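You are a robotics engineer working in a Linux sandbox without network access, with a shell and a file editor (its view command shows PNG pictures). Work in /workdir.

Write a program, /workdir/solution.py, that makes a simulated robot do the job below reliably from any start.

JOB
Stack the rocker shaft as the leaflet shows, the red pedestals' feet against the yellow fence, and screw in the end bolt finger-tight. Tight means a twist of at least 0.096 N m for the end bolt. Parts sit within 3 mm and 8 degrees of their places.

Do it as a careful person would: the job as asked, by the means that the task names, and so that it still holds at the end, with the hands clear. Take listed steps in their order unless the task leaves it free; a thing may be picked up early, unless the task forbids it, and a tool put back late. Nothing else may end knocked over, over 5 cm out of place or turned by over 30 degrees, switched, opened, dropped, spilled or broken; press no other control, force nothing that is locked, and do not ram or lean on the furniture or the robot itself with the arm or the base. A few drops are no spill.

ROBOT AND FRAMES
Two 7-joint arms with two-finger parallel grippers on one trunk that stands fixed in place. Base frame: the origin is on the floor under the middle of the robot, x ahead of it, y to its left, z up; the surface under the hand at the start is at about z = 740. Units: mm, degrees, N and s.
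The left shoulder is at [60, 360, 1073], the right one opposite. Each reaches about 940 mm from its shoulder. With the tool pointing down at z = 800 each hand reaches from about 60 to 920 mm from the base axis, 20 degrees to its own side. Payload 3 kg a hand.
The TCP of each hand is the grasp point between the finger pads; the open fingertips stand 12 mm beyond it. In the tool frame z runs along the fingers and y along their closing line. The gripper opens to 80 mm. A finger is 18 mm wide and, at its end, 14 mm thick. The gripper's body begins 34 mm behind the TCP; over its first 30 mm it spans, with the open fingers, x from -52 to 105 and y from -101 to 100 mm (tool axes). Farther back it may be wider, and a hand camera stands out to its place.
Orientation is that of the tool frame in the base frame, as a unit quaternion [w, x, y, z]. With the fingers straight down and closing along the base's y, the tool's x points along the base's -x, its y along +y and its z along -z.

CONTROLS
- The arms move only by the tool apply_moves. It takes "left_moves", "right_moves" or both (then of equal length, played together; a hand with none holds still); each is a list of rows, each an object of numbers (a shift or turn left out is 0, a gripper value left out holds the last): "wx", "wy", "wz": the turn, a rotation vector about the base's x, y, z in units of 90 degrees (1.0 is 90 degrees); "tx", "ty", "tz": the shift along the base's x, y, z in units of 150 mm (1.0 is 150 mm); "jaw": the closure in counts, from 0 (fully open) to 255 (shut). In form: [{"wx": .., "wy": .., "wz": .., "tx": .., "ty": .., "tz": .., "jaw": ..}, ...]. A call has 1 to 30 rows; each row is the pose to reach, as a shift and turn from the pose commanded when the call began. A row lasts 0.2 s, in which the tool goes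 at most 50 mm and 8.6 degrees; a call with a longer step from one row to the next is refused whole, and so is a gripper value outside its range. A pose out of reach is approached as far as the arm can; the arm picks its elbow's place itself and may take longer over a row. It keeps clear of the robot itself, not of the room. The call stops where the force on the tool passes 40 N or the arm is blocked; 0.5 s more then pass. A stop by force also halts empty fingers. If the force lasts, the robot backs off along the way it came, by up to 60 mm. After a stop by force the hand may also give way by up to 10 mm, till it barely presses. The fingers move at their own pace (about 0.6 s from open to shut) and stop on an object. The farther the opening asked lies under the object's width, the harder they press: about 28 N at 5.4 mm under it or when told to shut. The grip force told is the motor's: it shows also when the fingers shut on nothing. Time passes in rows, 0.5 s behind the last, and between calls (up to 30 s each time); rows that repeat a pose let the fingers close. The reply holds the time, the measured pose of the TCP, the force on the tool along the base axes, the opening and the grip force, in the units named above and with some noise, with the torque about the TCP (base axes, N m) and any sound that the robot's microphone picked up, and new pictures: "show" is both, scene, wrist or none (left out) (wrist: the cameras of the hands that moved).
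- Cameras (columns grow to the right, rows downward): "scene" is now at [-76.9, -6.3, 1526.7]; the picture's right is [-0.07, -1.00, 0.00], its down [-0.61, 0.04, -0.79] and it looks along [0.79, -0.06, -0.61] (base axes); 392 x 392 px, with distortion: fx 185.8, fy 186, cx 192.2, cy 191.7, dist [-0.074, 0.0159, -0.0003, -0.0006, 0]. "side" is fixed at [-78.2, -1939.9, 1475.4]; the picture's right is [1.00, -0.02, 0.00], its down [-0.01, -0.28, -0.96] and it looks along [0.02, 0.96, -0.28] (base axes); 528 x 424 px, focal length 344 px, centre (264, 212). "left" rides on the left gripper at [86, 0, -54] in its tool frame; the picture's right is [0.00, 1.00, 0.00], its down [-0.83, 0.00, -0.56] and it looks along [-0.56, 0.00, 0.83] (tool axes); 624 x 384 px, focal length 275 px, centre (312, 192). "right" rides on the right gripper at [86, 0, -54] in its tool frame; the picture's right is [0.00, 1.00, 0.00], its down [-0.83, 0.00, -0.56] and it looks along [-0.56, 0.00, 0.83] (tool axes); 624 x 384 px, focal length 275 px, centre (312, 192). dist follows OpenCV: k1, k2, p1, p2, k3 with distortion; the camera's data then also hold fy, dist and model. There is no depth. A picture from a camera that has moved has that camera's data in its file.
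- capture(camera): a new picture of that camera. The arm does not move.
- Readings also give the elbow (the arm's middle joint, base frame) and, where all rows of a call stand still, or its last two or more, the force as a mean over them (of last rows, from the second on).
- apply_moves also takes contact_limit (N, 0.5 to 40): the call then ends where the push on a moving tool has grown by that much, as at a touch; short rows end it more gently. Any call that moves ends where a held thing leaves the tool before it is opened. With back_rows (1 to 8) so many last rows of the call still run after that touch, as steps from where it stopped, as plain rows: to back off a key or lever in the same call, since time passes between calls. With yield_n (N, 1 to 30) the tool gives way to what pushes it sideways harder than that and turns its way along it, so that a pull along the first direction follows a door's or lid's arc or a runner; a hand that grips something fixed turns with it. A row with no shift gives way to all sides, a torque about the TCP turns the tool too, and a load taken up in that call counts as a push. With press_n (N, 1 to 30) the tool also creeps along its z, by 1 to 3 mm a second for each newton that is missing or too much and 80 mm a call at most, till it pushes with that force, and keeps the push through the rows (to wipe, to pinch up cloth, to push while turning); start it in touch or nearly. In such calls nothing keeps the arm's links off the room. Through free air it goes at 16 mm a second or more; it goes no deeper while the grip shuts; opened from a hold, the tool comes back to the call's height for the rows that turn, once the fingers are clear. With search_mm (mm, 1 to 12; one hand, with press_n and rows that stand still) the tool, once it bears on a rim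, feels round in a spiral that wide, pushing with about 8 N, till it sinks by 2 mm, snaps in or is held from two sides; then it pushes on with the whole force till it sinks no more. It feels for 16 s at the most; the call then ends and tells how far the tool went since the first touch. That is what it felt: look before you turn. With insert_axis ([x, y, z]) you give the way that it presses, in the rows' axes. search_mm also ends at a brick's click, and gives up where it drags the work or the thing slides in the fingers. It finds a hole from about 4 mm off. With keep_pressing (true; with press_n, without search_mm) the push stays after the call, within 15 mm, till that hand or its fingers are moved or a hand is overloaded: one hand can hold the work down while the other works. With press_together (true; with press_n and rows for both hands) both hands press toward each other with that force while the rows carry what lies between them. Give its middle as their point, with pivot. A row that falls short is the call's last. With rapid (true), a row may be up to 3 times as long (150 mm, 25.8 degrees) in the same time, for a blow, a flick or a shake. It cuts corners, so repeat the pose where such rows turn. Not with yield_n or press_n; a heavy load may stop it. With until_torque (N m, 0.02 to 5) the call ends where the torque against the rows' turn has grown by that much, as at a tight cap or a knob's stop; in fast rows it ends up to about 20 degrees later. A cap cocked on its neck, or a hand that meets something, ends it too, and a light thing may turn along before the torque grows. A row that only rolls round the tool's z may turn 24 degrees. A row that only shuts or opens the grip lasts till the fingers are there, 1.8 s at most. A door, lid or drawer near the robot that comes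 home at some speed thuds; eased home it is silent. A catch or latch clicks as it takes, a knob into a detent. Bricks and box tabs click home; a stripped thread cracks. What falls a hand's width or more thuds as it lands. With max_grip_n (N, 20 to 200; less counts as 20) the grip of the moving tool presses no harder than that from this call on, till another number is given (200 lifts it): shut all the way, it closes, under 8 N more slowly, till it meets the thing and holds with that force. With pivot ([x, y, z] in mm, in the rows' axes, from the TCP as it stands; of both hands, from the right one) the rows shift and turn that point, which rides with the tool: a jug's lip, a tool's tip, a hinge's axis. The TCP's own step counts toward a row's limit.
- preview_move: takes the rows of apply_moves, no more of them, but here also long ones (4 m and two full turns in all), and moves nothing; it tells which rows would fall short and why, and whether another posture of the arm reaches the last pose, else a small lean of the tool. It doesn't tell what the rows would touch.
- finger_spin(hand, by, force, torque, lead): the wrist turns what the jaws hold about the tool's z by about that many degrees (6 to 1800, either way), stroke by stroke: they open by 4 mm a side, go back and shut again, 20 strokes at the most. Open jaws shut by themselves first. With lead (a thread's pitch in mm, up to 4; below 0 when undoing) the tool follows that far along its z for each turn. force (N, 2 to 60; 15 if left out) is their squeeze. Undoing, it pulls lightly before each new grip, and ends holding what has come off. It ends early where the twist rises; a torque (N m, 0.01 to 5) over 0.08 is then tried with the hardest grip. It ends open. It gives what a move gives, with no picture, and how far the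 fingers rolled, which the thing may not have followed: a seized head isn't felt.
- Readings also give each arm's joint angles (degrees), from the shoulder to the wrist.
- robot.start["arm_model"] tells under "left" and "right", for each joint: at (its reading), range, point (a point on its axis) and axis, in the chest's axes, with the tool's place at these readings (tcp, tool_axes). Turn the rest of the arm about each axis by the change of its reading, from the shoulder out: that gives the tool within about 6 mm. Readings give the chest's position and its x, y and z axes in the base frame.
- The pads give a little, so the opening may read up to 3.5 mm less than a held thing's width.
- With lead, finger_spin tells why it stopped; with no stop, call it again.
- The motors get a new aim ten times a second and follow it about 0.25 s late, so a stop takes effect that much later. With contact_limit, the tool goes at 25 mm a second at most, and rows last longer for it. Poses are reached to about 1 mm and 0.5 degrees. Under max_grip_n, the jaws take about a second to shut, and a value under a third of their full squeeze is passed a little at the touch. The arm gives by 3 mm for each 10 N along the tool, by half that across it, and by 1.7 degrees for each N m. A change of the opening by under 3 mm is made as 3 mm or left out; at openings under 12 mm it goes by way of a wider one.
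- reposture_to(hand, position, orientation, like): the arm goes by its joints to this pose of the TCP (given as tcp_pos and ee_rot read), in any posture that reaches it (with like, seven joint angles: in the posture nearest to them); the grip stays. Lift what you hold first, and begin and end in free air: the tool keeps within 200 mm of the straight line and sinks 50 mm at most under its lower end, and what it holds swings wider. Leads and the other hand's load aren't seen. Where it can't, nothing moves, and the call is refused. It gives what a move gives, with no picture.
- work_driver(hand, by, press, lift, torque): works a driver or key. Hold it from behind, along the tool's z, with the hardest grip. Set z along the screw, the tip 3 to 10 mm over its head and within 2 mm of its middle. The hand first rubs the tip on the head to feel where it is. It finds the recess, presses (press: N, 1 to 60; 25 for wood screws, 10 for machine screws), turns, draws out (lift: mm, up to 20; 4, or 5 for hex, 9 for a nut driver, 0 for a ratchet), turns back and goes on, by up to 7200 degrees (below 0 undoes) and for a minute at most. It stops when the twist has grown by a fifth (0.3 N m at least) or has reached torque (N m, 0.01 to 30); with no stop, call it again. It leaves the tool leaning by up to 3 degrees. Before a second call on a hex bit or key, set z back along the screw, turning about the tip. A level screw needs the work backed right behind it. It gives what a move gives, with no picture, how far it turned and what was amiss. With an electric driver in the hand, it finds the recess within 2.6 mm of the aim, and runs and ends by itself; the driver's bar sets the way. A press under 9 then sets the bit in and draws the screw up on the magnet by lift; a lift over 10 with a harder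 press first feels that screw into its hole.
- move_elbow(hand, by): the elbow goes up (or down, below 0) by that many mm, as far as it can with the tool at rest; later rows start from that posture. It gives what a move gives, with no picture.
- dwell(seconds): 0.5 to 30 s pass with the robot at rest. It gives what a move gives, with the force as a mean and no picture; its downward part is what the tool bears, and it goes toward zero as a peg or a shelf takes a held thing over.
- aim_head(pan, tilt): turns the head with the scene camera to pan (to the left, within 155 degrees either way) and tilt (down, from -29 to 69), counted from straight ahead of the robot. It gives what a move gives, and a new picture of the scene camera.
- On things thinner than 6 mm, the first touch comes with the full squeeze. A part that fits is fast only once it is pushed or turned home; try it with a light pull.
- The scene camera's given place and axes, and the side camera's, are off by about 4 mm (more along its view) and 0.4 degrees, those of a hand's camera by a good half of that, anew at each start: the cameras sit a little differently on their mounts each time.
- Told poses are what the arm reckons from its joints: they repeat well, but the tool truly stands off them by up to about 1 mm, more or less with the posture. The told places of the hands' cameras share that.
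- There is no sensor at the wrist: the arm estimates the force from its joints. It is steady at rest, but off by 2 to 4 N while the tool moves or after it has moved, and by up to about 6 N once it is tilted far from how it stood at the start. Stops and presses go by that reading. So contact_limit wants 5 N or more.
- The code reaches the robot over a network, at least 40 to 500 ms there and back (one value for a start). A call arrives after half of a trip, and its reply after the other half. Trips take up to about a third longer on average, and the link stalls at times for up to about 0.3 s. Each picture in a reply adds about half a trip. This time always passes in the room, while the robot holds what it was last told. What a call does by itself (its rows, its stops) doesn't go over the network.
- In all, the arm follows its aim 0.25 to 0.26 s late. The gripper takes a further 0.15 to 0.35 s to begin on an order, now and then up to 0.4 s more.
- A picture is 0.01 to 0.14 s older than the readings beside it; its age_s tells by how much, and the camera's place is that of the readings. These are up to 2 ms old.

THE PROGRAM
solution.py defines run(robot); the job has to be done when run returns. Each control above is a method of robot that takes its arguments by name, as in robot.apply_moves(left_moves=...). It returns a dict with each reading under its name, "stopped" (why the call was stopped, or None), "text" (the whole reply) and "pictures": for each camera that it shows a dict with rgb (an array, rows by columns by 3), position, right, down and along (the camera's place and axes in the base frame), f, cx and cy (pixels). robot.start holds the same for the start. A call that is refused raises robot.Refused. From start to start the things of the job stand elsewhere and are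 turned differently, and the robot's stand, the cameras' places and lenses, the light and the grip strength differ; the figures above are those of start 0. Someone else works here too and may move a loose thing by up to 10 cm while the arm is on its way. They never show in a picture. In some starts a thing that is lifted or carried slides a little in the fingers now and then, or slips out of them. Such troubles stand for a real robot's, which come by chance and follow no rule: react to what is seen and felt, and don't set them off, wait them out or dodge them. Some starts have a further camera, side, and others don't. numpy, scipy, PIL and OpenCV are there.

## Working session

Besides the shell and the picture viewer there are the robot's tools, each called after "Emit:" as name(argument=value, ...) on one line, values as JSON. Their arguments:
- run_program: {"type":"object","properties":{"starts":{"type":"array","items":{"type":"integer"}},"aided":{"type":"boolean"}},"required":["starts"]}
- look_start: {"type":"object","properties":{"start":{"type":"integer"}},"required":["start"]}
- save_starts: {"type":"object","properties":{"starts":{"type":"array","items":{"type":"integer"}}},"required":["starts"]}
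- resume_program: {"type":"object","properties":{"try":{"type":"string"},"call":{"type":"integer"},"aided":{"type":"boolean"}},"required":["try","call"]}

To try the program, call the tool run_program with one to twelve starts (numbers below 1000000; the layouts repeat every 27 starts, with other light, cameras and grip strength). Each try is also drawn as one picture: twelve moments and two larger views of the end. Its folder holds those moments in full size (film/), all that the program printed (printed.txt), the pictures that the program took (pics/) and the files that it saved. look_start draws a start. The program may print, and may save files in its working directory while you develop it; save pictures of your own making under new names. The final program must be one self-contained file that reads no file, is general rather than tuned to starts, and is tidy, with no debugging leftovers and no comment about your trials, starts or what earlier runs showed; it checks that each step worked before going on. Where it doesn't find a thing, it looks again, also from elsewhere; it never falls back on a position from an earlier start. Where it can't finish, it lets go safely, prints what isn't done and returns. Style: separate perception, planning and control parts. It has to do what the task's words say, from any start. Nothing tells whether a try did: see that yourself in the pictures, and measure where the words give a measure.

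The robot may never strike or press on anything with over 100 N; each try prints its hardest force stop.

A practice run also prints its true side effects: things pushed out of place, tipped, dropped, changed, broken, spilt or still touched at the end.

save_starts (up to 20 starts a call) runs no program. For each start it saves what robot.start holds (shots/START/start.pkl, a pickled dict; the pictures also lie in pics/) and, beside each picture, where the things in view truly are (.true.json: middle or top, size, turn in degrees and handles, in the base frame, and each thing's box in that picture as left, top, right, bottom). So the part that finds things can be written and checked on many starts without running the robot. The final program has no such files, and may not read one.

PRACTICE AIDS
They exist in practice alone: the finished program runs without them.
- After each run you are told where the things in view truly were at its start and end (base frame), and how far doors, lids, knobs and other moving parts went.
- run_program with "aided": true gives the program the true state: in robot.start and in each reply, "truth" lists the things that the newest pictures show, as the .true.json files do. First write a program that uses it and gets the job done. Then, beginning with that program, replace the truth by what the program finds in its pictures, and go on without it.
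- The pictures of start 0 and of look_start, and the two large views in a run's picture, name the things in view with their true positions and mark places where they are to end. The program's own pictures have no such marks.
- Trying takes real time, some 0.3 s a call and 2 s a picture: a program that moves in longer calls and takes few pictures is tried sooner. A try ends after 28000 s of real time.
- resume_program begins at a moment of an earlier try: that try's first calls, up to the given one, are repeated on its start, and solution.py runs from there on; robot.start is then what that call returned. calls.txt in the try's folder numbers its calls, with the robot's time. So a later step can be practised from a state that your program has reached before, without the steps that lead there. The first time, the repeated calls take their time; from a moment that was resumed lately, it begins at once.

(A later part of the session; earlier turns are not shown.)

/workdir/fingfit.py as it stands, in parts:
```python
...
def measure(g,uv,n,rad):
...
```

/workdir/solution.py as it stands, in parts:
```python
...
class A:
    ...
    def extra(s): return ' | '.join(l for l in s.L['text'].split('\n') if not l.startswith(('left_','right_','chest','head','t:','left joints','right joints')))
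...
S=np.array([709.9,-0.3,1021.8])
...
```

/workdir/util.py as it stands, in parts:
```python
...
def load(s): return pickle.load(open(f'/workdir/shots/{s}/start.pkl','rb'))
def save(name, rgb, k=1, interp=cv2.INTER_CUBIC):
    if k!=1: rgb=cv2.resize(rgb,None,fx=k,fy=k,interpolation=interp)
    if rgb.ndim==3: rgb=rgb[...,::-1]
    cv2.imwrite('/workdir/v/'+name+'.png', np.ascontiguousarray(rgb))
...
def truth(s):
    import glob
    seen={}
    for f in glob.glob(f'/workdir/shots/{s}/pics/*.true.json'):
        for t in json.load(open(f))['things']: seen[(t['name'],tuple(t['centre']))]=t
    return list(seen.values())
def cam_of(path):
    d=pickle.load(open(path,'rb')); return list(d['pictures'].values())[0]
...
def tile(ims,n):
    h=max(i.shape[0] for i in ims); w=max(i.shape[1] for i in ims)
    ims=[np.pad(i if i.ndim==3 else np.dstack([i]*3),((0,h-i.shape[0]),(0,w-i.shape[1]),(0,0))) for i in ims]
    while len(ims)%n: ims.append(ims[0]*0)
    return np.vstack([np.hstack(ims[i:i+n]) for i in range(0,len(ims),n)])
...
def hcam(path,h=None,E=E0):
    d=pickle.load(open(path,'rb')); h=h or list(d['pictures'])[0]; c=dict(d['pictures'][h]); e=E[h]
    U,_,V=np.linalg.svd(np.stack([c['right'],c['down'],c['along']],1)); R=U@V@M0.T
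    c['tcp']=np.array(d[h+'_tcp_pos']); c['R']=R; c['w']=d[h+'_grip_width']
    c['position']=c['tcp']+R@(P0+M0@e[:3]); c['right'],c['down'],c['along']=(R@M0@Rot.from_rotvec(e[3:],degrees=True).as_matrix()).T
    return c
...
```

View /workdir/v/t.png

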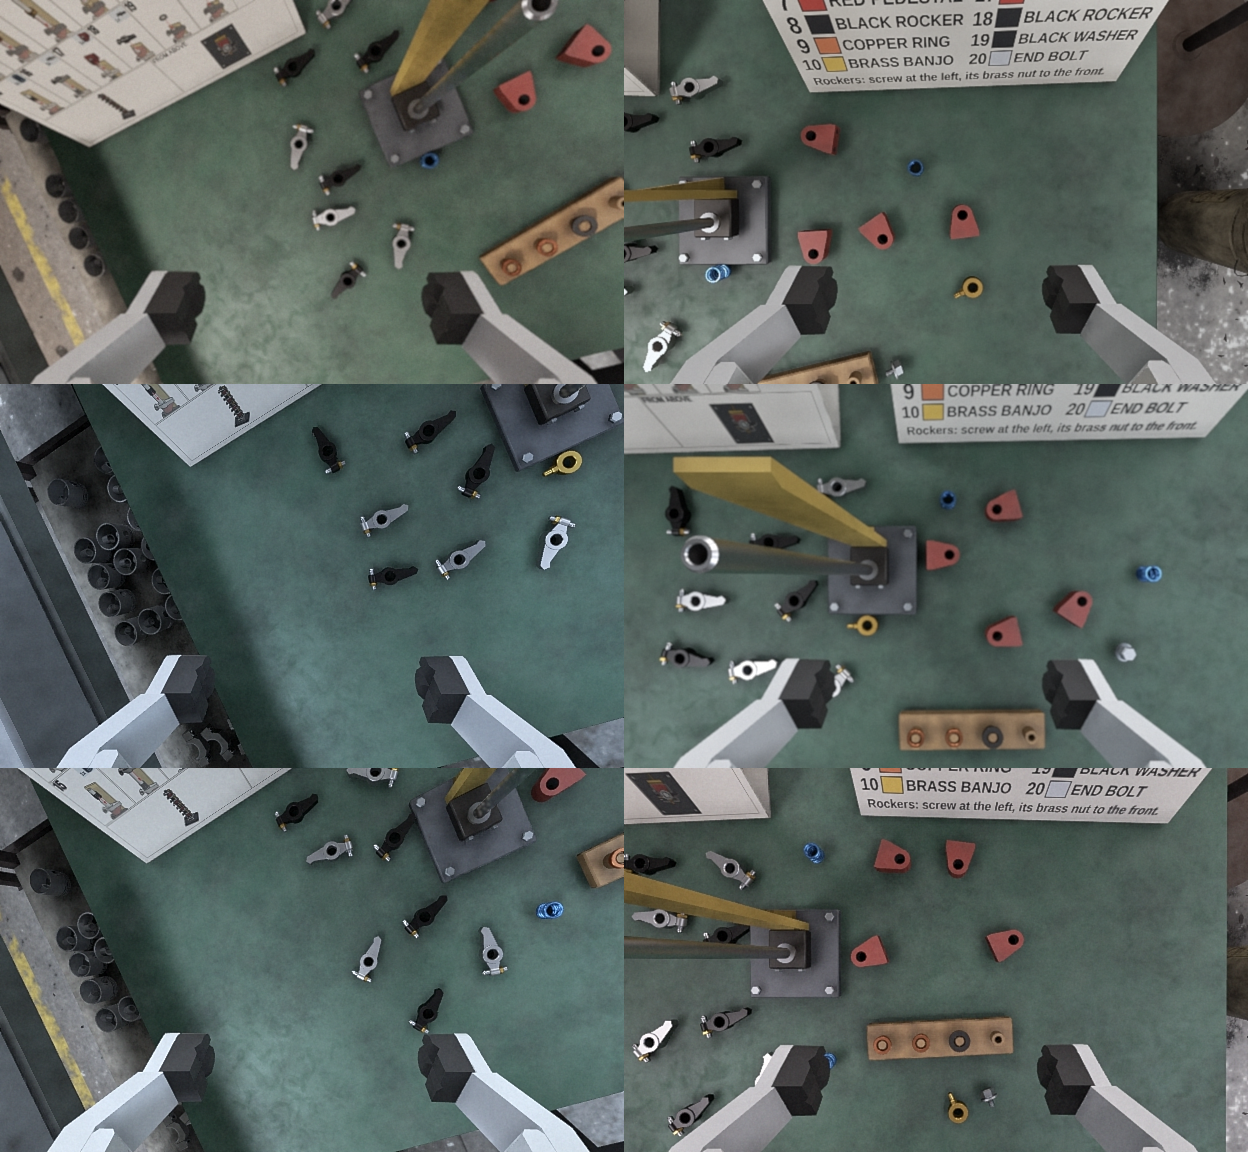

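```bash
cd /workdir && python3 -c "
from util import *
for s in range(0,27):
    d=load(s); o=[]
    for h in ('left','right'):
        c=d['pictures'][h]; q=d[h+'_ee_rot']; R=Rot.from_quat([*q[1:],q[0]]).as_matrix()
        o+=[c['rgb'].shape[:2],c['f'],c['cx'],c['cy'],'dist' in c,(R.T@(c['position']-d[h+'_tcp_pos'])).round(0),np.round(d[h+'_tcp_pos'])]
    T=truth(s)
    if s%3==0: print(s,*o,sorted({t['centre'][2] for t in T}),d['chest position'])
    else: print(s,o[1],o[8],o[4],o[11],sorted({t['centre'][2] for t in T}),end=' | ')
"
```

```text
0 (384, 624) 275.0 312.0 192.0 False [ 86.   0. -54.] [ 552.  353. 1171.] (384, 624) 275.0 312.0 192.0 False [ 85.   0. -54.] [ 502. -132. 1179.] [745.0, 747.0, 749.0, 750.0, 766.0] [-0.0, 0.2, 1073.0]
1 275.0 275.0 False False [745.0, 747.0, 749.0, 750.0, 766.0] | 2 275.0 275.0 False False [745.0, 747.0, 749.0, 750.0, 766.0] | 3 (384, 624) 275.0 312.0 192.0 False [ 85.   1. -54.] [ 506.  231. 1124.] (384, 624) 275.0 312.0 192.0 False [ 85.   0. -53.] [ 612. -151. 1158.] [745.0, 747.0, 749.0, 750.0, 766.0] [0.1, -0.0, 1072.9]
4 275.0 275.0 False False [745.0, 747.0, 749.0, 750.0, 752.0] | 5 275.0 275.0 False False [745.0, 747.0, 749.0, 750.0, 766.0] | 6 (384, 624) 275.0 312.0 192.0 False [ 86.  -0. -54.] [ 525.  261. 1132.] (384, 624) 275.0 312.0 192.0 False [ 86.  -0. -54.] [ 584. -260. 1220.] [745.0, 747.0, 749.0, 750.0, 766.0] [0.0, -0.2, 1073.0]
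7 275.0 275.0 False False [745.0, 747.0, 749.0, 750.0, 766.0] | 8 275.0 275.0 False False [745.0, 747.0, 749.0, 750.0, 766.0] | 9 (384, 624) 275.0 312.0 192.0 False [ 86.  -0. -54.] [ 522.  219. 1200.] (384, 624) 275.0 312.0 192.0 False [ 86.   0. -54.] [ 516. -262. 1181.] [745.0, 747.0, 749.0, 750.0, 766.0] [-0.1, 0.0, 1073.1]
10 275.0 275.0 False False [745.0, 747.0, 749.0, 750.0, 766.0] | 11 275.0 275.0 False False [745.0, 747.0, 749.0, 750.0, 766.0] | 12 (384, 624) 275.0 312.0 192.0 False [ 86.   0. -54.] [ 540.  413. 1175.] (384, 624) 275.0 312.0 192.0 False [ 86.   0. -54.] [ 642. -158. 1136.] [745.0, 747.0, 749.0, 750.0, 766.0] [-0.1, 0.0, 1073.1]
13 275.0 275.0 False False [745.0, 747.0, 749.0, 750.0, 766.0] | 14 275.0 275.0 False False [745.0, 747.0, 749.0, 750.0, 766.0] | 15 (384, 624) 275.0 312.0 192.0 False [ 85.   1. -54.] [ 561.  260. 1171.] (384, 624) 275.0 312.0 192.0 False [ 85.   0. -54.] [ 528. -173. 1128.] [745.0, 747.0, 749.0, 750.0, 766.0] [-0.0, 0.0, 1072.9]
16 275.0 275.0 False False [745.0, 747.0, 749.0, 750.0, 766.0] | 17 275.0 275.0 False False [745.0, 747.0, 749.0, 750.0, 766.0] | 18 (384, 624) 275.0 312.0 192.0 False [ 86.   0. -54.] [ 521.  395. 1115.] (384, 624) 275.0 312.0 192.0 False [ 86.   0. -54.] [ 619.  -50. 1189.] [745.0, 747.0, 749.0, 750.0, 766.0] [-0.1, 0.1, 1072.9]
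19 275.0 275.0 False False [745.0, 747.0, 749.0, 750.0, 766.0] | 20 275.0 275.0 False False [747.0, 749.0, 750.0, 766.0] | 21 (384, 624) 275.0 312.0 192.0 False [ 86.   0. -54.] [ 610.  221. 1189.] (384, 624) 275.0 312.0 192.0 False [ 86.   1. -54.] [ 595. -324. 1217.] [745.0, 747.0, 749.0, 750.0, 766.0] [0.0, -0.1, 1073.1]
22 275.0 275.0 False False [745.0, 747.0, 749.0, 750.0, 766.0] | 23 275.0 275.0 False False [745.0, 747.0, 749.0, 750.0, 766.0] | 24 (384, 624) 275.0 312.0 192.0 False [ 85.   1. -54.] [ 444.  341. 1142.] (384, 624) 275.0 312.0 192.0 False [ 85.   0. -54.] [ 666. -145. 1153.] [745.0, 747.0, 749.0, 750.0, 766.0] [0.1, -0.0, 1072.9]
25 275.0 275.0 False False [745.0, 747.0, 749.0, 750.0] | 26 275.0 275.0 False False [745.0, 747.0, 749.0, 750.0, 766.0] | 
```

```bash
mkdir -p /workdir/src && cd /workdir && python3 -c "
from util import *
ims=[]
for s,h in ((4,'left'),(7,'left'),(7,'right'),(18,'right')):
    rgb=cam_of(f'runs/005_start{s}/surv_{h}.pkl')['rgb']; f=cv2.GaussianBlur(rgb.astype(np.float32),(0,0),.8)+6
    a=np.log(f[...,0]/f[...,1]); b=np.log(f[...,2]/f[...,1])
    m=(a+b<-.2); ta,tb=np.median(a[m]),np.median(b[m]); print(s,h,ta,tb,np.median(f[m],0),np.percentile((a+b)[m],[5,25,50,75,95]), a[330:340,120:130].mean(),b[330:340,120:130].mean())
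    g=np.clip(((a-ta)+(b-tb))/.5*128+64,0,255).astype(np.uint8)
    ims+=[rgb,g]
save('t',tile(ims,2))
"
```

```text
4 left -0.14527753 -0.12947547 [ 86.58676 100.23307  87.46785] [-0.37901261 -0.30743113 -0.27674901 -0.24600963 -0.21336775] 0.011166569 -0.0009972318
7 left -0.27059996 -0.017647788 [ 76.88248  100.275024  98.98581 ] [-0.3926371  -0.31989201 -0.2880583  -0.26131064 -0.22628251] -0.06417165 0.07744263
7 right -0.1916348 -0.06391343 [ 86.105446 102.61957   94.75588 ] [-0.35548166 -0.28342146 -0.25697041 -0.2357298  -0.21053705] -0.013263541 0.022064254
18 right -0.17454155 -0.08001093 [81.81899  97.60224  89.408035] [-0.3230366  -0.27565274 -0.25494251 -0.23532772 -0.2104915 ] 0.0018967561 0.010979526
```

View /workdir/v/t.png

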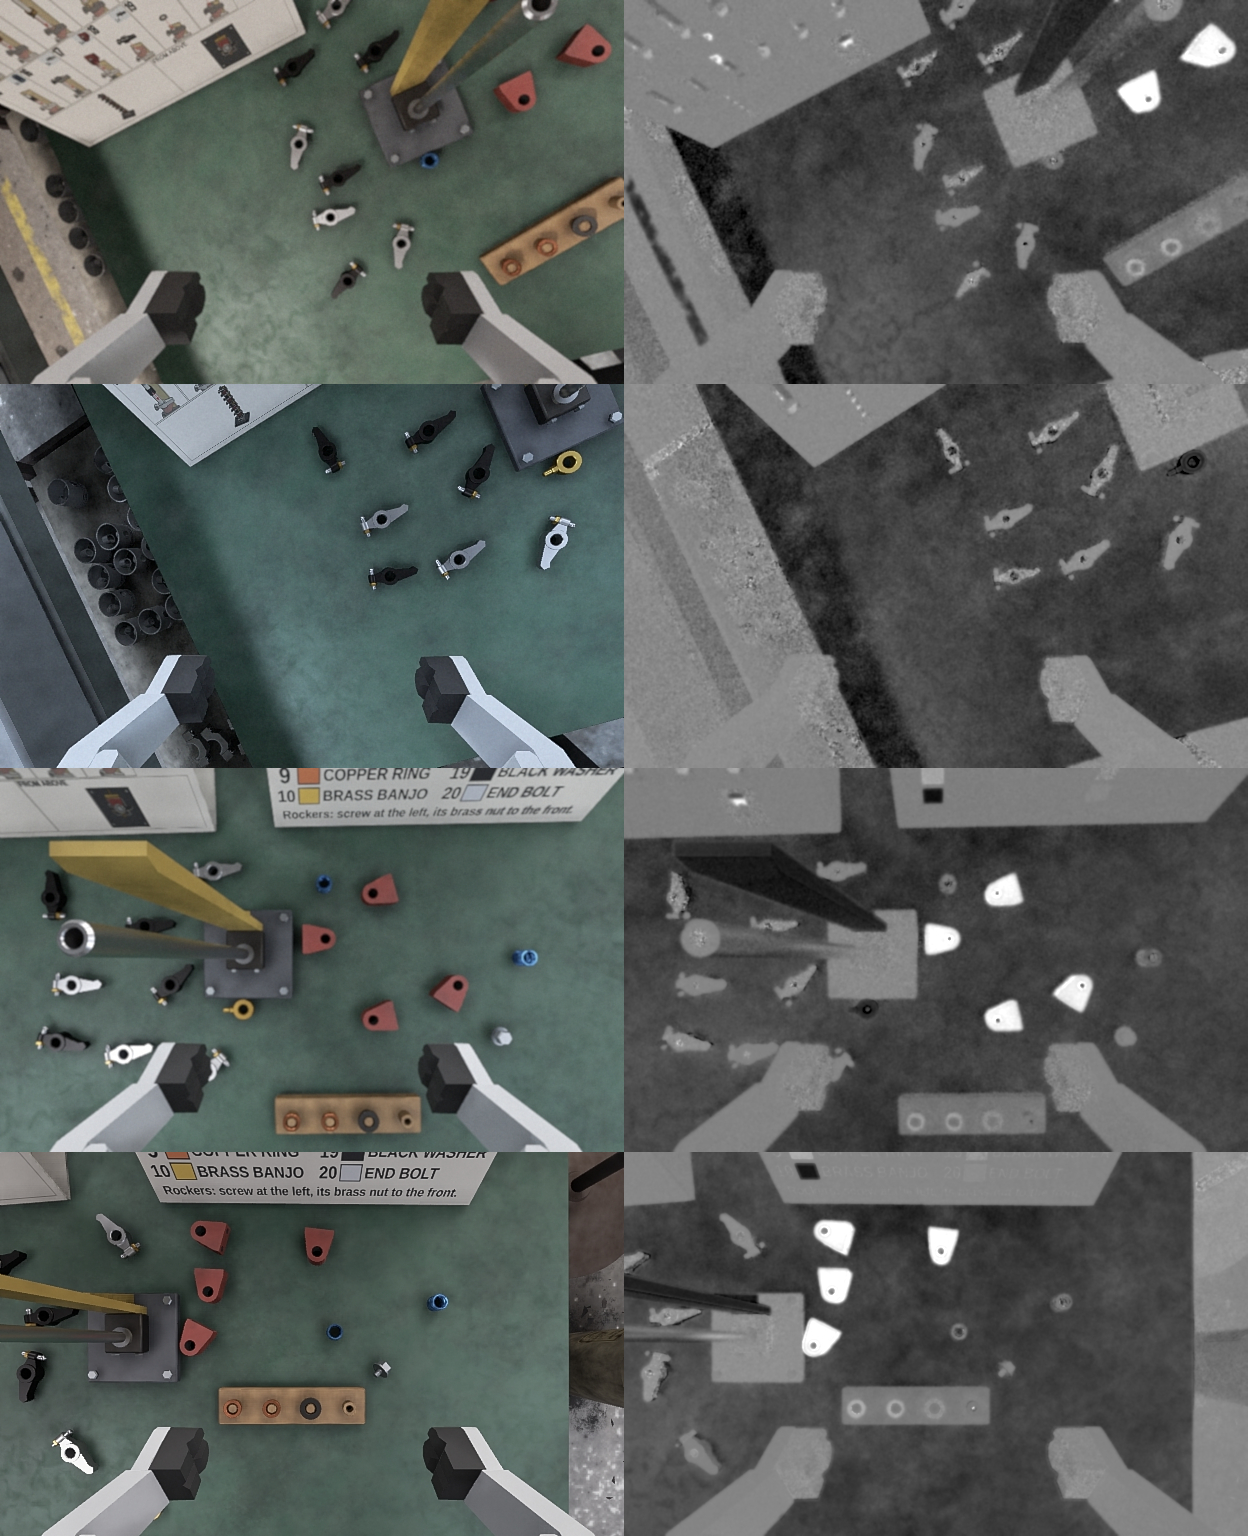

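```bash
cd /workdir
cat > src/a_base.py <<'E'
"""Stack a rocker shaft as its leaflet shows and screw in the end bolt.

Each part is found with the hand cameras, picked up and threaded onto the top of the shaft.  The hand
then swings round the part, which the shaft keeps level, until it reaches in from the front, and so
can take the part all the way down to its seat.

Units are mm, degrees and N.  A hand pose is [x, y, z, yaw, pitch]: at yaw 0 and pitch 0 the fingers
point down with the camera on the robot's side, and a negative pitch swings the camera upward.
"""
from dataclasses import dataclass, field, replace
from itertools import product

import cv2
import numpy as np
from scipy.ndimage import map_coordinates
from scipy.optimize import least_squares
from scipy.spatial.transform import Rotation

# ======================================================================================================
# Geometry
# ======================================================================================================

HANDS = ("left", "right")
UP = np.array([0.0, 0.0, 1.0])


def rot_y(angle):
    c, s = np.cos(np.radians(angle)), np.sin(np.radians(angle))
    return np.array([[c, 0, s], [0, 1, 0], [-s, 0, c]])


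def rot_z(angle):
    c, s = np.cos(np.radians(angle)), np.sin(np.radians(angle))
    return np.array([[c, -s, 0], [s, c, 0], [0, 0, 1]])


def wrap(angle):
    return (angle + 180) % 360 - 180


def tool_axes(yaw, pitch):
    return rot_z(yaw) @ rot_y(180 - pitch)


def hand_pose(point, yaw, pitch, at=(0, 0, 0)):
    """The hand pose that puts the tool-frame point `at` on `point`."""
    return np.r_[np.asarray(point, float) - tool_axes(yaw, pitch) @ np.asarray(at, float), yaw, pitch]


def at_height(pose, z):
    return np.r_[pose[:2], z, pose[3:]]


def moved(pose, x=0.0, y=0.0, z=0.0):
    return pose + np.array([x, y, z, 0, 0])


def between(start, end, step, turn, about=(0, 0, 0)):
    """Poses from `start` (left out) to `end`, the tool-frame point `about` going in a straight line."""
    a, b = (pose[:3] + tool_axes(*pose[3:]) @ np.asarray(about, float) for pose in (start, end))
    angles = end[3:] - start[3:]
    count = int(np.ceil(max(np.linalg.norm(b - a) / step, np.linalg.norm(angles) / turn, 1)))
    return [hand_pose(a + (b - a) * k, *(start[3:] + angles * k), about) for k in np.arange(1, count + 1) / count]


def circle(radius, count=24):
    angles = np.arange(count) * 2 * np.pi / count
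    return radius * np.c_[np.cos(angles), np.sin(angles)]


def rectangle(x0, x1, y0, y1):
    return np.array([[x0, y0], [x1, y0], [x1, y1], [x0, y1]], float)


def grid(*axes):
    return np.stack(np.meshgrid(*axes, indexing="ij"), -1).reshape(-1, len(axes)).astype(float)


def span(reach, step):
    return np.arange(-reach, reach + step / 2, step)


def along_outline(outline, z, spacing, closed=True):
    """Points on a level outline, with their tangents."""
    corners = np.c_[np.asarray(outline, float), np.full(len(outline), z)]
    points, tangents = [], []
    for a, b in zip(corners, np.roll(corners, -1, 0) if closed else corners[1:]):
        length = np.linalg.norm(b - a)
        count = max(1, round(length / spacing))
        points.append(a + (np.arange(count)[:, None] + 0.5) / count * (b - a))
        tangents.append(np.tile((b - a) / length, (count, 1)))
    return np.vstack(points), np.vstack(tangents)


def joined(*pieces):
    return tuple(np.concatenate(column) for column in zip(*pieces))

E
cat > src/c_view.py <<'E'

# ======================================================================================================
# Perception: pictures and the fitting of edges
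# ======================================================================================================

CAMERA_TILT = 34.2
CAMERA_PLACE = np.array([85.3, 0.0, -53.8])
CAMERA_AXES = rot_y(-CAMERA_TILT) @ rot_z(90)

# Corners of a finger in the tool frame, y counted outward from the face of its pad.
FINGER_CORNERS = np.array([[8.39, 9.35, 10.61], [8.5, 9.41, -4.97], [8.8, 8.04, -5.01], [-8.5, 7.86, -5.1],
                           [-8.78, 0.13, -4.64], [6.98, -0.18, 11.52], [8.44, 14.38, 10.54],
                           [8.38, 14.48, -2.82], [9.98, 25.52, -21.84]])
FINGER_EDGES = ((0, 1), (2, 3), (3, 4), (5, 0), (7, 6), (8, 7))
# Boxes that hold one finger, as (x, y, z) ranges in the same measure.
FINGER_BOXES = (((-9, 9), (0, 14.5), (-5, 12)), ((-10, 10), (7.5, 21), (-14, -3)), ((-11, 11), (7.5, 26.5), (-34, -14)))


def ramp(value, low, high):
    return np.clip((value - low) / (high - low), 0, 1)


class View:
    """A picture of a hand camera, with the place of its hand and the colour classes of its pixels."""

    def __init__(self, reply, hand, mount_error):
        picture = reply["pictures"][hand]
        told = np.stack([picture["right"], picture["down"], picture["along"]], 1)
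        self.axes = Rotation.from_matrix(told @ CAMERA_AXES.T).as_matrix()
        self.tcp = np.array(reply[hand + "_tcp_pos"], float)
        self.opening = reply[hand + "_grip_width"]
        self.focal = picture["f"]
        self.centre = np.array([picture["cx"], picture["cy"]]) - 0.5
        self.mount_error = mount_error
        self.rgb = np.asarray(picture["rgb"], np.float32)
        self.size = np.array(self.rgb.shape[1::-1])
        red, green, blue = np.log(cv2.GaussianBlur(self.rgb, (0, 0), 0.8) + 6).transpose(2, 0, 1)
        purple, warm = (red + blue) / 2 - green, (red - blue) / 2
        table = (purple < -0.08) & (np.abs(warm + 0.04) < 0.2)
        table |= not table.any()
        self.purple, self.warm = purple - np.median(purple[table]), warm - np.median(warm[table])
        self.light = green - np.median(green[table])

    def colour(self, name):
        """How far each pixel, from 0 to 1, has this colour; measured against the green of the table."""
        purple, warm = self.purple, self.warm
        if name == "red":
            return ramp(purple, 0.18, 0.32)
        if name == "blue":
            return ramp(warm, -0.12, -0.3)
        if name == "yellow":
            return ramp(warm, 0.16, 0.32) * ramp(purple, 0.1, 0.03)
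        if name == "copper":
            return ramp(warm, 0.25, 0.4) * ramp(purple, 0.15, 0.23)
        if name == "wood":
            return ramp(warm, 0.16, 0.28) * ramp(purple, 0.0, 0.06) * ramp(purple, 0.35, 0.25)
        if name == "grey":
            return ramp(purple, 0.04, 0.1) * ramp(np.abs(warm - 0.04), 0.26, 0.16)
        return np.maximum(ramp(purple, 0.04, 0.1), ramp(np.abs(warm), 0.14, 0.28))

    @property
    def eye(self):
        return self.tcp + self.axes @ (CAMERA_PLACE + CAMERA_AXES @ self.mount_error[:3])

    def project_tool(self, points, error=None):
        error = self.mount_error if error is None else error
        axes = CAMERA_AXES @ Rotation.from_rotvec(error[3:], degrees=True).as_matrix()
        local = (points - CAMERA_PLACE - CAMERA_AXES @ error[:3]) @ axes
        return self.centre + self.focal * local[..., :2] / np.maximum(local[..., 2:], 1)

    def project(self, points):
        return self.project_tool((points - self.tcp) @ self.axes)

    def blank(self):
        return np.zeros(self.rgb.shape[:2], np.uint8)

    def fill(self, mask, pixels, value=1):
        hull = cv2.convexHull(np.round(np.clip(pixels, -3000, 3000) * 8).astype(np.int32))
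        cv2.fillConvexPoly(mask, hull, value, shift=3)

    def finger_mask(self, grow=1.0):
        mask = self.blank()
        for side, box in product((-1, 1), FINGER_BOXES):
            corners = grid(*(np.array(box) + [-grow, grow])) + [0, self.opening / 2, 0]
            self.fill(mask, self.project_tool(corners * [1, side, 1]))
        return mask

    def lookup(self, image, pixels, outside=0):
        cols, rows = np.moveaxis(np.round(pixels).astype(int), -1, 0)
        inside = (cols >= 0) & (cols < self.size[0]) & (rows >= 0) & (rows < self.size[1])
        return np.where(inside, image[rows * inside, cols * inside], outside)


def normals_of(pixels, ahead):
    tangent = ahead - pixels
    tangent /= np.linalg.norm(tangent, axis=-1, keepdims=True) + 1e-9
    return np.stack([-tangent[..., 1], tangent[..., 0]], -1)


def find_edges(image, pixels, normals, reach):
    """The offset along each normal of the strongest step near it, and the height of that step.

    In an image of one channel only steps that rise along the normal count."""
    offsets = span(reach + 1, 0.25)
    sideways = normals[:, ::-1] * [1, -1]
    spots = pixels[:, None] + offsets[:, None] * normals[:, None]
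    profile = np.mean([cv2.remap(image, (spots + k * sideways[:, None]).astype(np.float32), None, cv2.INTER_CUBIC,
                                 borderMode=cv2.BORDER_REPLICATE) for k in (-1, 0, 1)], 0)
    steps = profile[:, 8:] - profile[:, :-8]
    steps = np.linalg.norm(steps, axis=2) if steps.ndim == 3 else steps
    offsets = offsets[4:-4]
    best = np.argmax(steps * (1 - 0.4 * (offsets / reach) ** 2), 1)
    rows = np.arange(len(pixels))
    for _ in range(3):
        best = np.clip(best, 1, len(offsets) - 2)
        best += np.argmax([steps[rows, best + k] for k in (-1, 0, 1)], 0) - 1
    peak = (best > 0) & (best < len(offsets) - 1)
    best = np.clip(best, 1, len(offsets) - 2)
    before, top, after = (steps[rows, best + k] for k in (-1, 0, 1))
    fine = np.clip(0.5 * (before - after) / np.minimum(before - 2 * top + after, -1e-6), -1, 1)
    return offsets[best] + 0.25 * fine, top * peak


def fit_edges(images, model, guess, spread, reaches, least_step, noise=0.3, usable=None):
    """Fit the parameters of `model`, which gives for each image its edge pixels and pixels just ahead of them.

    `spread` tells how far each parameter may stray from the guess.  Returns the parameters and the
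    share of the edge points that were found where the model has them."""
    guess = np.array(guess, float)
    params = guess
    for reach in reaches:
        found = []
        for k, (image, (pixels, ahead)) in enumerate(zip(images, model(params))):
            normals = normals_of(pixels, ahead)
            offset, height = find_edges(image, pixels, normals, reach)
            seen = np.all((pixels > 2) & (pixels < np.array(image.shape[1::-1]) - 3), 1)
            if usable is not None:
                seen &= usable(k, pixels)
            found.append((pixels + offset[:, None] * normals, normals, seen & (height > least_step), seen))

        def misses(x):
            return np.concatenate([((pixels - spots) * normals).sum(1)[good]
                                   for (pixels, _), (spots, normals, good, _) in zip(model(x), found)])

        def residuals(x):
            miss = misses(x) / (noise * max(1, reach / 2))
            return np.r_[np.sign(miss) * np.sqrt(2 * np.log1p(miss * miss / 2)), (x - guess) / spread]

        params = least_squares(residuals, params, x_scale=spread, diff_step=None, max_nfev=12).x
    return params, np.sum(np.abs(misses(params)) < 0.8) / max(1, sum(seen.sum() for *_, seen in found))


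def finger_edges(opening):
    """Points on the edges of both fingers and points just ahead, the brighter side to their right."""
    shares = np.linspace(0.15, 0.85, 8)[:, None]
    points, ahead = [], []
    for side, (a, b) in product((-1, 1), FINGER_EDGES):
        a, b = ((FINGER_CORNERS[k] + [0, opening / 2, 0]) * [1, side, 1] for k in (a, b))
        points.append(a + shares * (b - a))
        ahead.append(points[-1] - side * 0.01 * (b - a))
    return np.vstack(points), np.vstack(ahead)


def calibrate_mount(views):
    """How a camera truly sits on its hand (shift and turn in its own axes), from where it sees the fingers."""
    images = [np.ascontiguousarray(view.rgb[..., 1]) for view in views]
    edges = [finger_edges(view.opening) for view in views]

    def model(error):
        return [tuple(view.project_tool(p, error) for p in pair) for view, pair in zip(views, edges)]

    slopes = [[cv2.Sobel(cv2.GaussianBlur(image, (0, 0), 1.5), -1, *order) for order in ((1, 0), (0, 1))]
              for image in images]
    shifts = grid(span(24, 1), span(24, 1))
    trials = []
    for depth in span(14, 1):
        score = 0
        for view, (across, down), (pixels, ahead) in zip(views, slopes, model(np.array([0, 0, depth, 0, 0, 0]))):
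            normals, spots = normals_of(pixels, ahead), pixels + shifts[:, None]
            rise = view.lookup(across, spots) * normals[:, 0] + view.lookup(down, spots) * normals[:, 1]
            score = score + np.tanh(rise / 80).sum(1)
        trials.append((score.max(), *(-shifts[score.argmax()] * (90 - depth) / views[0].focal), depth, 0, 0, 0))
    return fit_edges(images, model, max(trials)[1:], np.array([3, 3, 6, 0.1, 0.1, 0.1]), (3, 3, 1.5, 1.5), 8, 0.15)

E
cat > src/h_arm.py <<'E'

# ======================================================================================================
# Control: one arm
# ======================================================================================================

FREE_STEP, CARRY_STEP, TURN_STEP = 45.0, 30.0, 8.0  # per row of a call


class Arm:
    """Moves one hand through poses and keeps track of its readings."""

    def __init__(self, robot, hand):
        self.robot, self.hand = robot, hand
        self.reply = robot.start
        self.mount_error = np.zeros(6)
        self.pose = np.zeros(5)
        self.take_measured_pose()

    def reading(self, name):
        return np.array(self.reply[f"{self.hand}_{name}"], float)

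    @property
    def opening(self):
        return float(self.reading("grip_width"))

    @property
    def joints(self):
        return self.reading("joint angles")

    def measured(self):
        axes = Rotation.from_quat(np.roll(self.reading("ee_rot"), -1)).as_matrix()
        yaw = self.pose[3] + wrap(np.degrees(np.arctan2(-axes[0, 1], axes[1, 1])) - self.pose[3])
        return np.r_[self.reading("tcp_pos"), yaw, np.degrees(np.arctan2(-axes[2, 0], -axes[2, 2]))], axes

    def take_measured_pose(self):
        self.pose, self.axes = self.measured()

    def play(self, poses, opening=None, look=False, **options):
        """Run one row for each pose.  Tells whether the hand got to the end."""
        for first in range(0, len(poses), 30):
            chunk, rows = poses[first:first + 30], []
            for pose in chunk:
                turn = Rotation.from_matrix(tool_axes(*pose[3:]) @ self.axes.T).as_rotvec(degrees=True)
                values = np.r_[(pose[:3] - self.pose[:3]) / 150, turn / 90]
                rows.append(dict(zip(("tx", "ty", "tz", "wx", "wy", "wz"), map(float, values))))
                if opening is not None:
                    rows[-1]["jaw"] = float(np.clip(255 * (1 - opening / 80), 0, 255))
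            show = "wrist" if look and first + 30 >= len(poses) else "none"
            self.reply = self.robot.apply_moves(**{self.hand + "_moves": rows}, show=show, **options)
            began = self.pose
            self.pose, self.axes = chunk[-1].copy(), tool_axes(*chunk[-1][3:])
            miss = self.measured()[0] - self.pose
            if self.reply["stopped"] or np.linalg.norm(miss[:3]) > 7 or np.abs(miss[3:]).max() > 4:
                place = self.reading("tcp_pos")
                self.pose = min([began, *chunk], key=lambda pose: np.linalg.norm(pose[:3] - place))
                self.take_measured_pose()
                return False
        return True

    def move(self, *stops, step=FREE_STEP, turn=TURN_STEP, about=(0, 0, 0), rest=0, **options):
        poses = [self.pose]
        for stop in stops:
            poses += between(poses[-1], stop, step, turn, about)
        return self.play(poses[1:] + poses[-1:] * rest, **options)

    def settle(self, pose, **options):
        """In free air, take out what is left between the measured pose and this one."""
        self.take_measured_pose()
        return self.move(pose, rest=1, **options)

    def set_opening(self, opening):
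        self.play([self.pose], opening)
        return self.opening

    def view(self):
        """The picture of the last reply, or else a new one."""
        if self.hand not in (self.reply.get("pictures") or {}):
            self.play([self.pose], look=True)
        return View(self.reply, self.hand, self.mount_error)

E
cat > build.sh <<'E'
#!/bin/bash
cd /workdir; cat src/*.py "$@" > solution.py; cp solution.py sol.py
E
cat > c1.py <<'E'
import pickle
def coarse_stand(views):
    pts=grid([34],span(16,8),np.arange(780,1001,20)); best=None
    cand=grid(np.arange(520,900,4),span(240,4),[0]); sc=0
    for v in views:
        sc=sc+v.lookup(v.colour('yellow'),v.project(cand[:,None]+pts)).mean(1)
    return cand[sc>sc.max()*.97].mean(0)
def run(robot):
    arms={h:Arm(robot,h) for h in HANDS}; views=[]; D={}
    sg={'left':1,'right':-1}
    def keep(a,n): D[a.hand+'_'+n]={k:v for k,v in a.reply.items() if k!='text'}; return a.view()
    park=lambda h,y:np.array([470,sg[h]*400,1090,y,0.])
    arms['right'].move(park('right',90))
    for h,a in arms.items():
        Y=-180*sg[h]
        a.move(hand_pose([560,sg[h]*200,1150],Y,-CAMERA_TILT,CAMERA_PLACE),opening=14,rest=2,look=True); vs=[keep(a,'s0')]
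        a.move(hand_pose([730,sg[h]*200,1150],Y,-CAMERA_TILT,CAMERA_PLACE),opening=80,rest=3,look=True); vs.append(keep(a,'s1'))
        a.move(hand_pose([700,sg[h]*60,1160],Y,-CAMERA_TILT,CAMERA_PLACE),opening=45,rest=3,look=True); vs.append(keep(a,'s2'))
        e,ok=calibrate_mount(vs); a.mount_error=e
        for v in vs: v.mount_error=e
        views+=vs; S=coarse_stand(views)
        a.move(np.array([S[0]-65,S[1],1060,Y,0]),opening=80,rest=2,look=True); keep(a,'t0')
        a.move(np.array([S[0]-10,S[1],1055,Y,0]),rest=2,look=True); keep(a,'t1')
        a.move(park(h,Y/2))
        print(h,e.round(1),round(ok,2),S[:2].round())
    pickle.dump(D,open('D.pkl','wb'))
E
./build.sh c1.py; python3 -c "
from util import *
import sol,time
for s in (0,4,7,15,18):
  for h in ('right','left'):
    vs=[sol.View(pickle.load(open(f'runs/005_start{s}/fing_{h}_{j}.pkl','rb')),h,np.zeros(6)) for j in (80,45,12)]
    t=time.time(); e,ok=sol.calibrate_mount(vs); v=sol.View(pickle.load(open(f'runs/005_start{s}/surv_{h}.pkl','rb')),h,e); print(s,h,e.round(2),round(ok,2),round(time.time()-t,1),sol.coarse_stand([v]))
print(sol.CAMERA_AXES-M0, sol.tool_axes(30,20)-Rot.from_euler('yz',[-20,30],degrees=True).as_matrix()@np.diag([-1,1,-1]))
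"
```

```text
bash: ./build.sh: Permission denied
Traceback (most recent call last):
  File "<string>", line 3, in <module>
    import sol,time
ModuleNotFoundError: No module named 'sol'
```

```bash
cd /workdir && chmod +x build.sh && ./build.sh c1.py; python3 -c "
from util import *
import sol,time
for s in (0,4,7,15,18):
  for h in ('right','left'):
    vs=[sol.View(pickle.load(open(f'runs/005_start{s}/fing_{h}_{j}.pkl','rb')),h,np.zeros(6)) for j in (80,45,12)]
    t=time.time(); e,ok=sol.calibrate_mount(vs); v=sol.View(pickle.load(open(f'runs/005_start{s}/surv_{h}.pkl','rb')),h,e); print(s,h,e.round(2),round(ok,2),round(time.time()-t,1),sol.coarse_stand([v]))
print(abs(sol.CAMERA_AXES-M0).max(), abs(sol.tool_axes(30,20)-Rot.from_euler('yz',[-20,30],degrees=True).as_matrix()@np.diag([-1,1,-1])).max())
"
```

```text
0 right [ 0.73  1.32 -6.87 -0.01  0.03  0.02] 1.0 1.8 [709. -19.   0.]
0 left [ 0.45 -0.77  0.85 -0.16  0.02 -0.38] 0.97 1.5 [704.  16.   0.]
4 right [-1.45  1.3  -1.14 -0.04  0.03  0.16] 1.0 1.3 [662.  59.   0.]
4 left [-0.47  0.89  4.16  0.03 -0.08 -0.09] 0.98 1.4 [657. 108.   0.]
7 right [-0.77 -1.37 -0.3   0.27 -0.14 -0.07] 1.0 1.4 [714.60869565 -95.47826087   0.        ]
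7 left [-1.16 -1.42 -3.84  0.13 -0.07 -0.13] 0.99 1.4 [600. -34.   0.]
15 right [ 0.99 -2.43  0.48 -0.1   0.03  0.18] 1.0 1.4 [709.14285714 -22.28571429   0.        ]
15 left [-1.8   1.11 -1.39 -0.1   0.02 -0.14] 0.97 1.4 [704.  16.   0.]
18 right [-1.48 -0.94  3.83 -0.19  0.02  0.03] 1.0 1.4 [705.81818182  18.54545455   0.        ]
18 left [ 1.75  0.92  3.72  0.11 -0.    0.02] 1.0 1.4 [704.  62.   0.]
6.123233995736766e-17 2.220446049250313e-16
```

```bash
cd /workdir && python3 - <<'E'
s=open('c1.py').read()
a=s.index('def coarse_stand'); b=s.index('def run')
s=s[:a]+'''def coarse_stand(views):
    fence=grid([32,37],span(18,9),np.arange(785,1006,20))
    inner,outer=(along_outline(rectangle(-r,r,-r,r),748,16)[0] for r in (54,63))
    cand=grid(np.arange(520,900,4),span(240,4),[0]); sc=0
    for v in views:
        grey=v.colour('grey')
        sc=sc+v.lookup(v.colour('yellow'),v.project(cand[:,None]+fence)).mean(1)+v.lookup(grey,v.project(cand[:,None]+inner)).mean(1)-v.lookup(grey,v.project(cand[:,None]+outer)).mean(1)
    return cand[sc>sc.max()*.98].mean(0)
'''+s[b:]
open('c1.py','w').write(s)
E
./build.sh c1.py; python3 -c "
from util import *
import sol,time
for s in (0,4,7,15,18):
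  print([sol.coarse_stand([sol.View(pickle.load(open(f'runs/005_start{s}/surv_{h}.pkl','rb')),h,np.zeros(6))])[:2].round() for h in ('right','left')])
"
```

```text
[array([708.,  -4.]), array([708.,   0.])]
[array([660.,  96.]), array([660.,  96.])]
[array([ 708., -104.]), array([704., -94.])]
[array([708.,  -4.]), array([708.,   0.])]
[array([708.,  46.]), array([712.,  54.])]
```

Emit:
run_program(starts=[0,4], aided=true)

```text
start 0: the program ran to its end; ended at 42 s after 13 calls; force stops 0; side effects: none; picture: runs/017_start0/film.png
truly, at the start (base frame, mm): exhaust rocker middle [592.0, 214.0, 747.0], turned 85.0 degrees; rocker pedestal middle [576.0, -24.0, 749.0], turned 175.0 degrees; intake rocker middle [579.0, 64.0, 747.0], turned 135.0 degrees; spacer spring middle [803.0, -254.0, 750.0], turned 45.0 degrees; intake rocker middle [641.0, 215.0, 747.0], turned 85.0 degrees; rocker pedestal middle [765.0, -148.0, 749.0], turned 169.0 degrees; exhaust rocker middle [674.0, 104.0, 747.0], turned -102.0 degrees; copper ring middle [605.0, -125.0, 766.0], turned -86.0 degrees; oil feed banjo middle [748.0, -243.0, 745.0], turned -11.0 degrees; copper ring middle [605.0, -175.0, 766.0], turned -95.0 degrees; exhaust rocker middle [744.0, 119.0, 747.0], turned -77.0 degrees; rocker pedestal middle [797.0, -1.0, 749.0], turned -74.0 degrees; intake rocker middle [742.0, 225.0, 747.0], turned -99.0 degrees; spacer spring middle [497.0, -66.0, 750.0], turned -146.0 degrees; intake rocker middle [834.0, 104.0, 747.0], turned -178.0 degrees; rocker pedestal middle [844.0, -166.0, 749.0], turned -173.0 degrees
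truly, at the end (base frame, mm): exhaust rocker middle [592.0, 214.0, 747.0], turned 85.0 degrees; rocker pedestal middle [576.0, -24.0, 749.0], turned 175.0 degrees; intake rocker middle [579.0, 64.0, 747.0], turned 135.0 degrees; spacer spring middle [803.0, -254.0, 750.0], turned 45.0 degrees; intake rocker middle [641.0, 215.0, 747.0], turned 85.0 degrees; rocker pedestal middle [765.0, -148.0, 749.0], turned 169.0 degrees; exhaust rocker middle [674.0, 104.0, 747.0], turned -102.0 degrees; copper ring middle [605.0, -125.0, 766.0], turned -86.0 degrees; oil feed banjo middle [748.0, -243.0, 745.0], turned -11.0 degrees; copper ring middle [605.0, -175.0, 766.0], turned -95.0 degrees; exhaust rocker middle [744.0, 119.0, 747.0], turned -77.0 degrees; rocker pedestal middle [797.0, -1.0, 749.0], turned -74.0 degrees; intake rocker middle [742.0, 225.0, 747.0], turned -99.0 degrees; spacer spring middle [497.0, -66.0, 750.0], turned -146.0 degrees; intake rocker middle [834.0, 104.0, 747.0], turned -178.0 degrees; rocker pedestal middle [844.0, -166.0, 749.0], turned -173.0 degrees
left [ 0.5 -0.8  0.9 -0.2 -0.  -0.3] 0.99 [710.   0.]
right [ 0.8  1.4 -6.9  0.1  0.   0. ] 0.97 [708.   0.]

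start 4: the program ran to its end; ended at 40 s after 13 calls; force stops 0; side effects: none; picture: runs/017_start4/film.png
truly, at the start (base frame, mm): exhaust rocker middle [464.0, 289.0, 747.0], turned 114.0 degrees; rocker pedestal middle [624.0, -25.0, 749.0], turned -87.0 degrees; intake rocker middle [488.0, 191.0, 747.0], turned 147.0 degrees; spacer spring middle [730.0, -161.0, 750.0], turned 54.0 degrees; intake rocker middle [564.0, 264.0, 747.0], turned -99.0 degrees; rocker pedestal middle [642.0, -113.0, 749.0], turned -56.0 degrees; exhaust rocker middle [615.0, 230.0, 747.0], turned -89.0 degrees; oil feed banjo middle [564.0, -232.0, 745.0], turned -152.0 degrees; exhaust rocker middle [758.0, 111.0, 747.0], turned -80.0 degrees; rocker pedestal middle [772.0, -31.0, 749.0], turned 171.0 degrees; intake rocker middle [685.0, 273.0, 747.0], turned 139.0 degrees; spacer spring middle [589.0, 107.0, 750.0], turned -170.0 degrees; intake rocker middle [839.0, 137.0, 747.0], turned -78.0 degrees; rocker pedestal middle [659.0, -225.0, 749.0], turned 97.0 degrees; exhaust rocker middle [792.0, 226.0, 747.0], turned -84.0 degrees; end bolt middle [457.0, -131.0, 752.0], turned 20.0 degrees
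truly, at the end (base frame, mm): exhaust rocker middle [464.0, 289.0, 747.0], turned 114.0 degrees; rocker pedestal middle [624.0, -25.0, 749.0], turned -87.0 degrees; intake rocker middle [488.0, 191.0, 747.0], turned 147.0 degrees; spacer spring middle [730.0, -161.0, 750.0], turned 54.0 degrees; intake rocker middle [564.0, 264.0, 747.0], turned -99.0 degrees; rocker pedestal middle [642.0, -113.0, 749.0], turned -56.0 degrees; exhaust rocker middle [615.0, 230.0, 747.0], turned -89.0 degrees; copper ring middle [415.0, 66.0, 766.0], turned -73.0 degrees; oil feed banjo middle [564.0, -232.0, 745.0], turned -152.0 degrees; copper ring middle [426.0, 17.0, 766.0], turned -82.0 degrees; exhaust rocker middle [758.0, 111.0, 747.0], turned -80.0 degrees; rocker pedestal middle [772.0, -31.0, 749.0], turned 171.0 degrees; intake rocker middle [685.0, 273.0, 747.0], turned 139.0 degrees; spacer spring middle [589.0, 107.0, 750.0], turned -170.0 degrees; intake rocker middle [839.0, 137.0, 747.0], turned -78.0 degrees; rocker pedestal middle [659.0, -225.0, 749.0], turned 97.0 degrees
left [-0.5  0.5  4.2 -0.1 -0.1 -0.1] 0.95 [660. 100.]
right [-1.6  1.3 -1.2 -0.   0.1  0.1] 0.98 [660. 100.]
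```

```bash
cd /workdir
python3 -c "
from util import *
D=pickle.load(open('runs/017_start4/D.pkl','rb'))
ims=[D[h+'_'+n]['pictures'][h]['rgb'] for n in ('s0','s1','s2','t0','t1') for h in ('left','right')]
save('t',tile(ims,2),.75)
for k in D: print(k,D[k][k[:-3]+'_joint angles'])
"
```

```text
left_s0 [19.4, -19.3, -2.0, 152.4, -37.0, 17.2, -129.8]
left_s1 [18.9, 7.3, -5.5, 123.5, -23.7, 17.3, -145.4]
left_s2 [28.8, 10.2, -1.5, 115.8, -33.8, 27.0, -125.6]
left_t0 [22.2, 8.5, 4.0, 109.4, -1.0, 62.1, -153.4]
left_t1 [20.8, 17.4, 3.4, 97.7, -1.5, 64.8, -155.3]
right_s0 [26.2, -19.3, -8.9, 151.7, -42.2, 18.7, -126.1]
right_s1 [26.7, 7.4, -13.3, 123.8, -21.8, 16.8, -146.9]
right_s2 [36.3, 10.4, -9.2, 116.0, -31.8, 26.3, -127.0]
right_t0 [39.5, 29.3, 1.6, 78.9, -0.8, 71.6, -138.7]
right_t1 [37.0, 40.2, 1.5, 62.0, -1.0, 77.7, -141.5]
```

View /workdir/v/t.png

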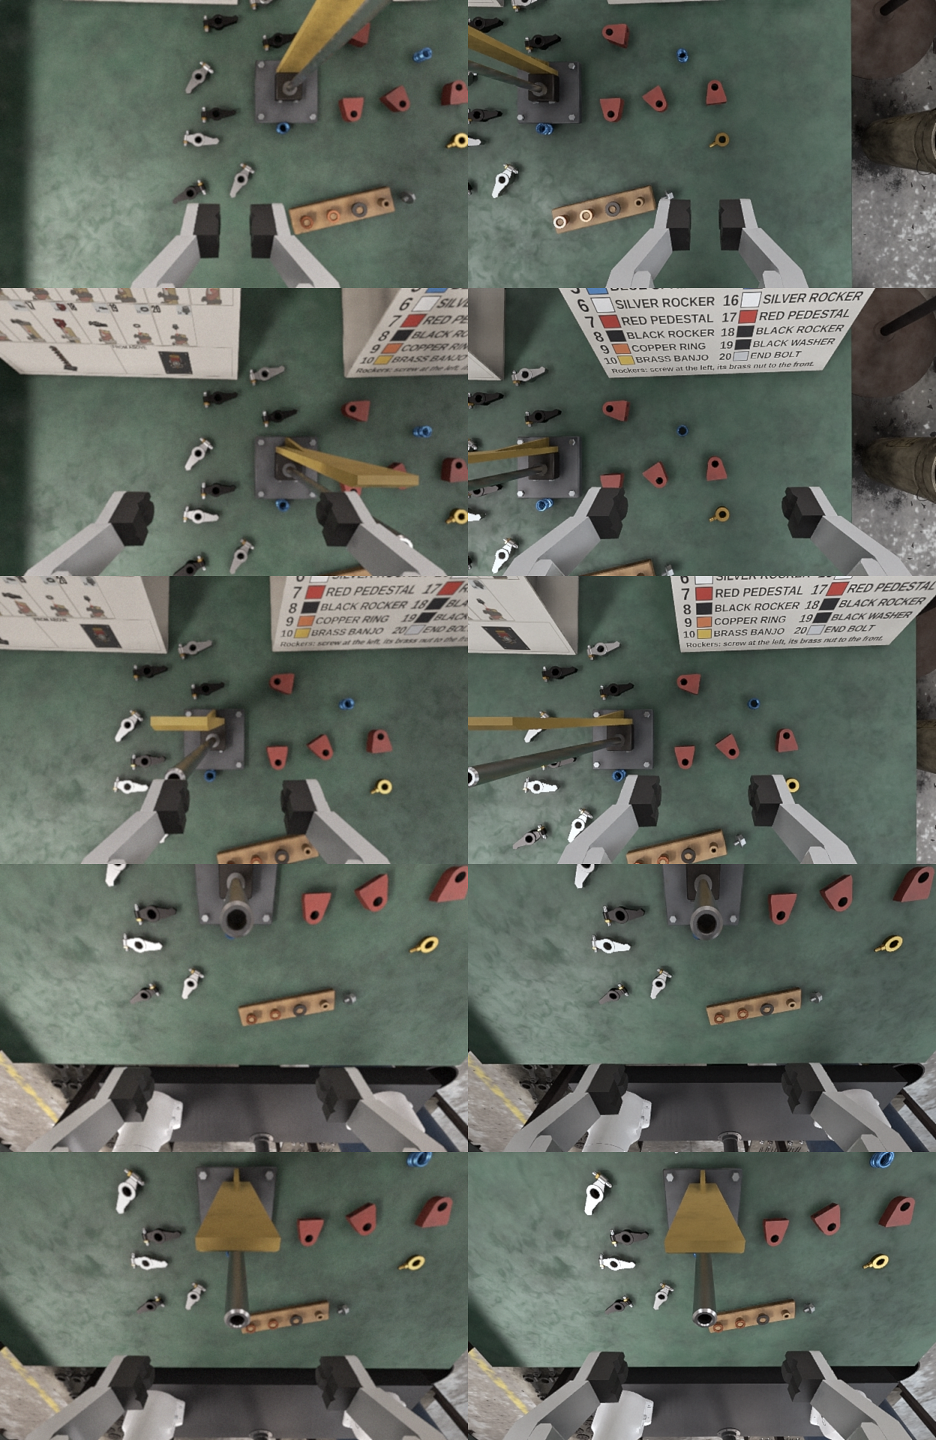

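```bash
cd /workdir && sed -i 's/opening=14,rest=2/opening=80,rest=2/; s/CAMERA_PLACE),opening=80,rest=3/CAMERA_PLACE),opening=14,rest=3/' c1.py && ./build.sh c1.py
```

```text
(no output)
```

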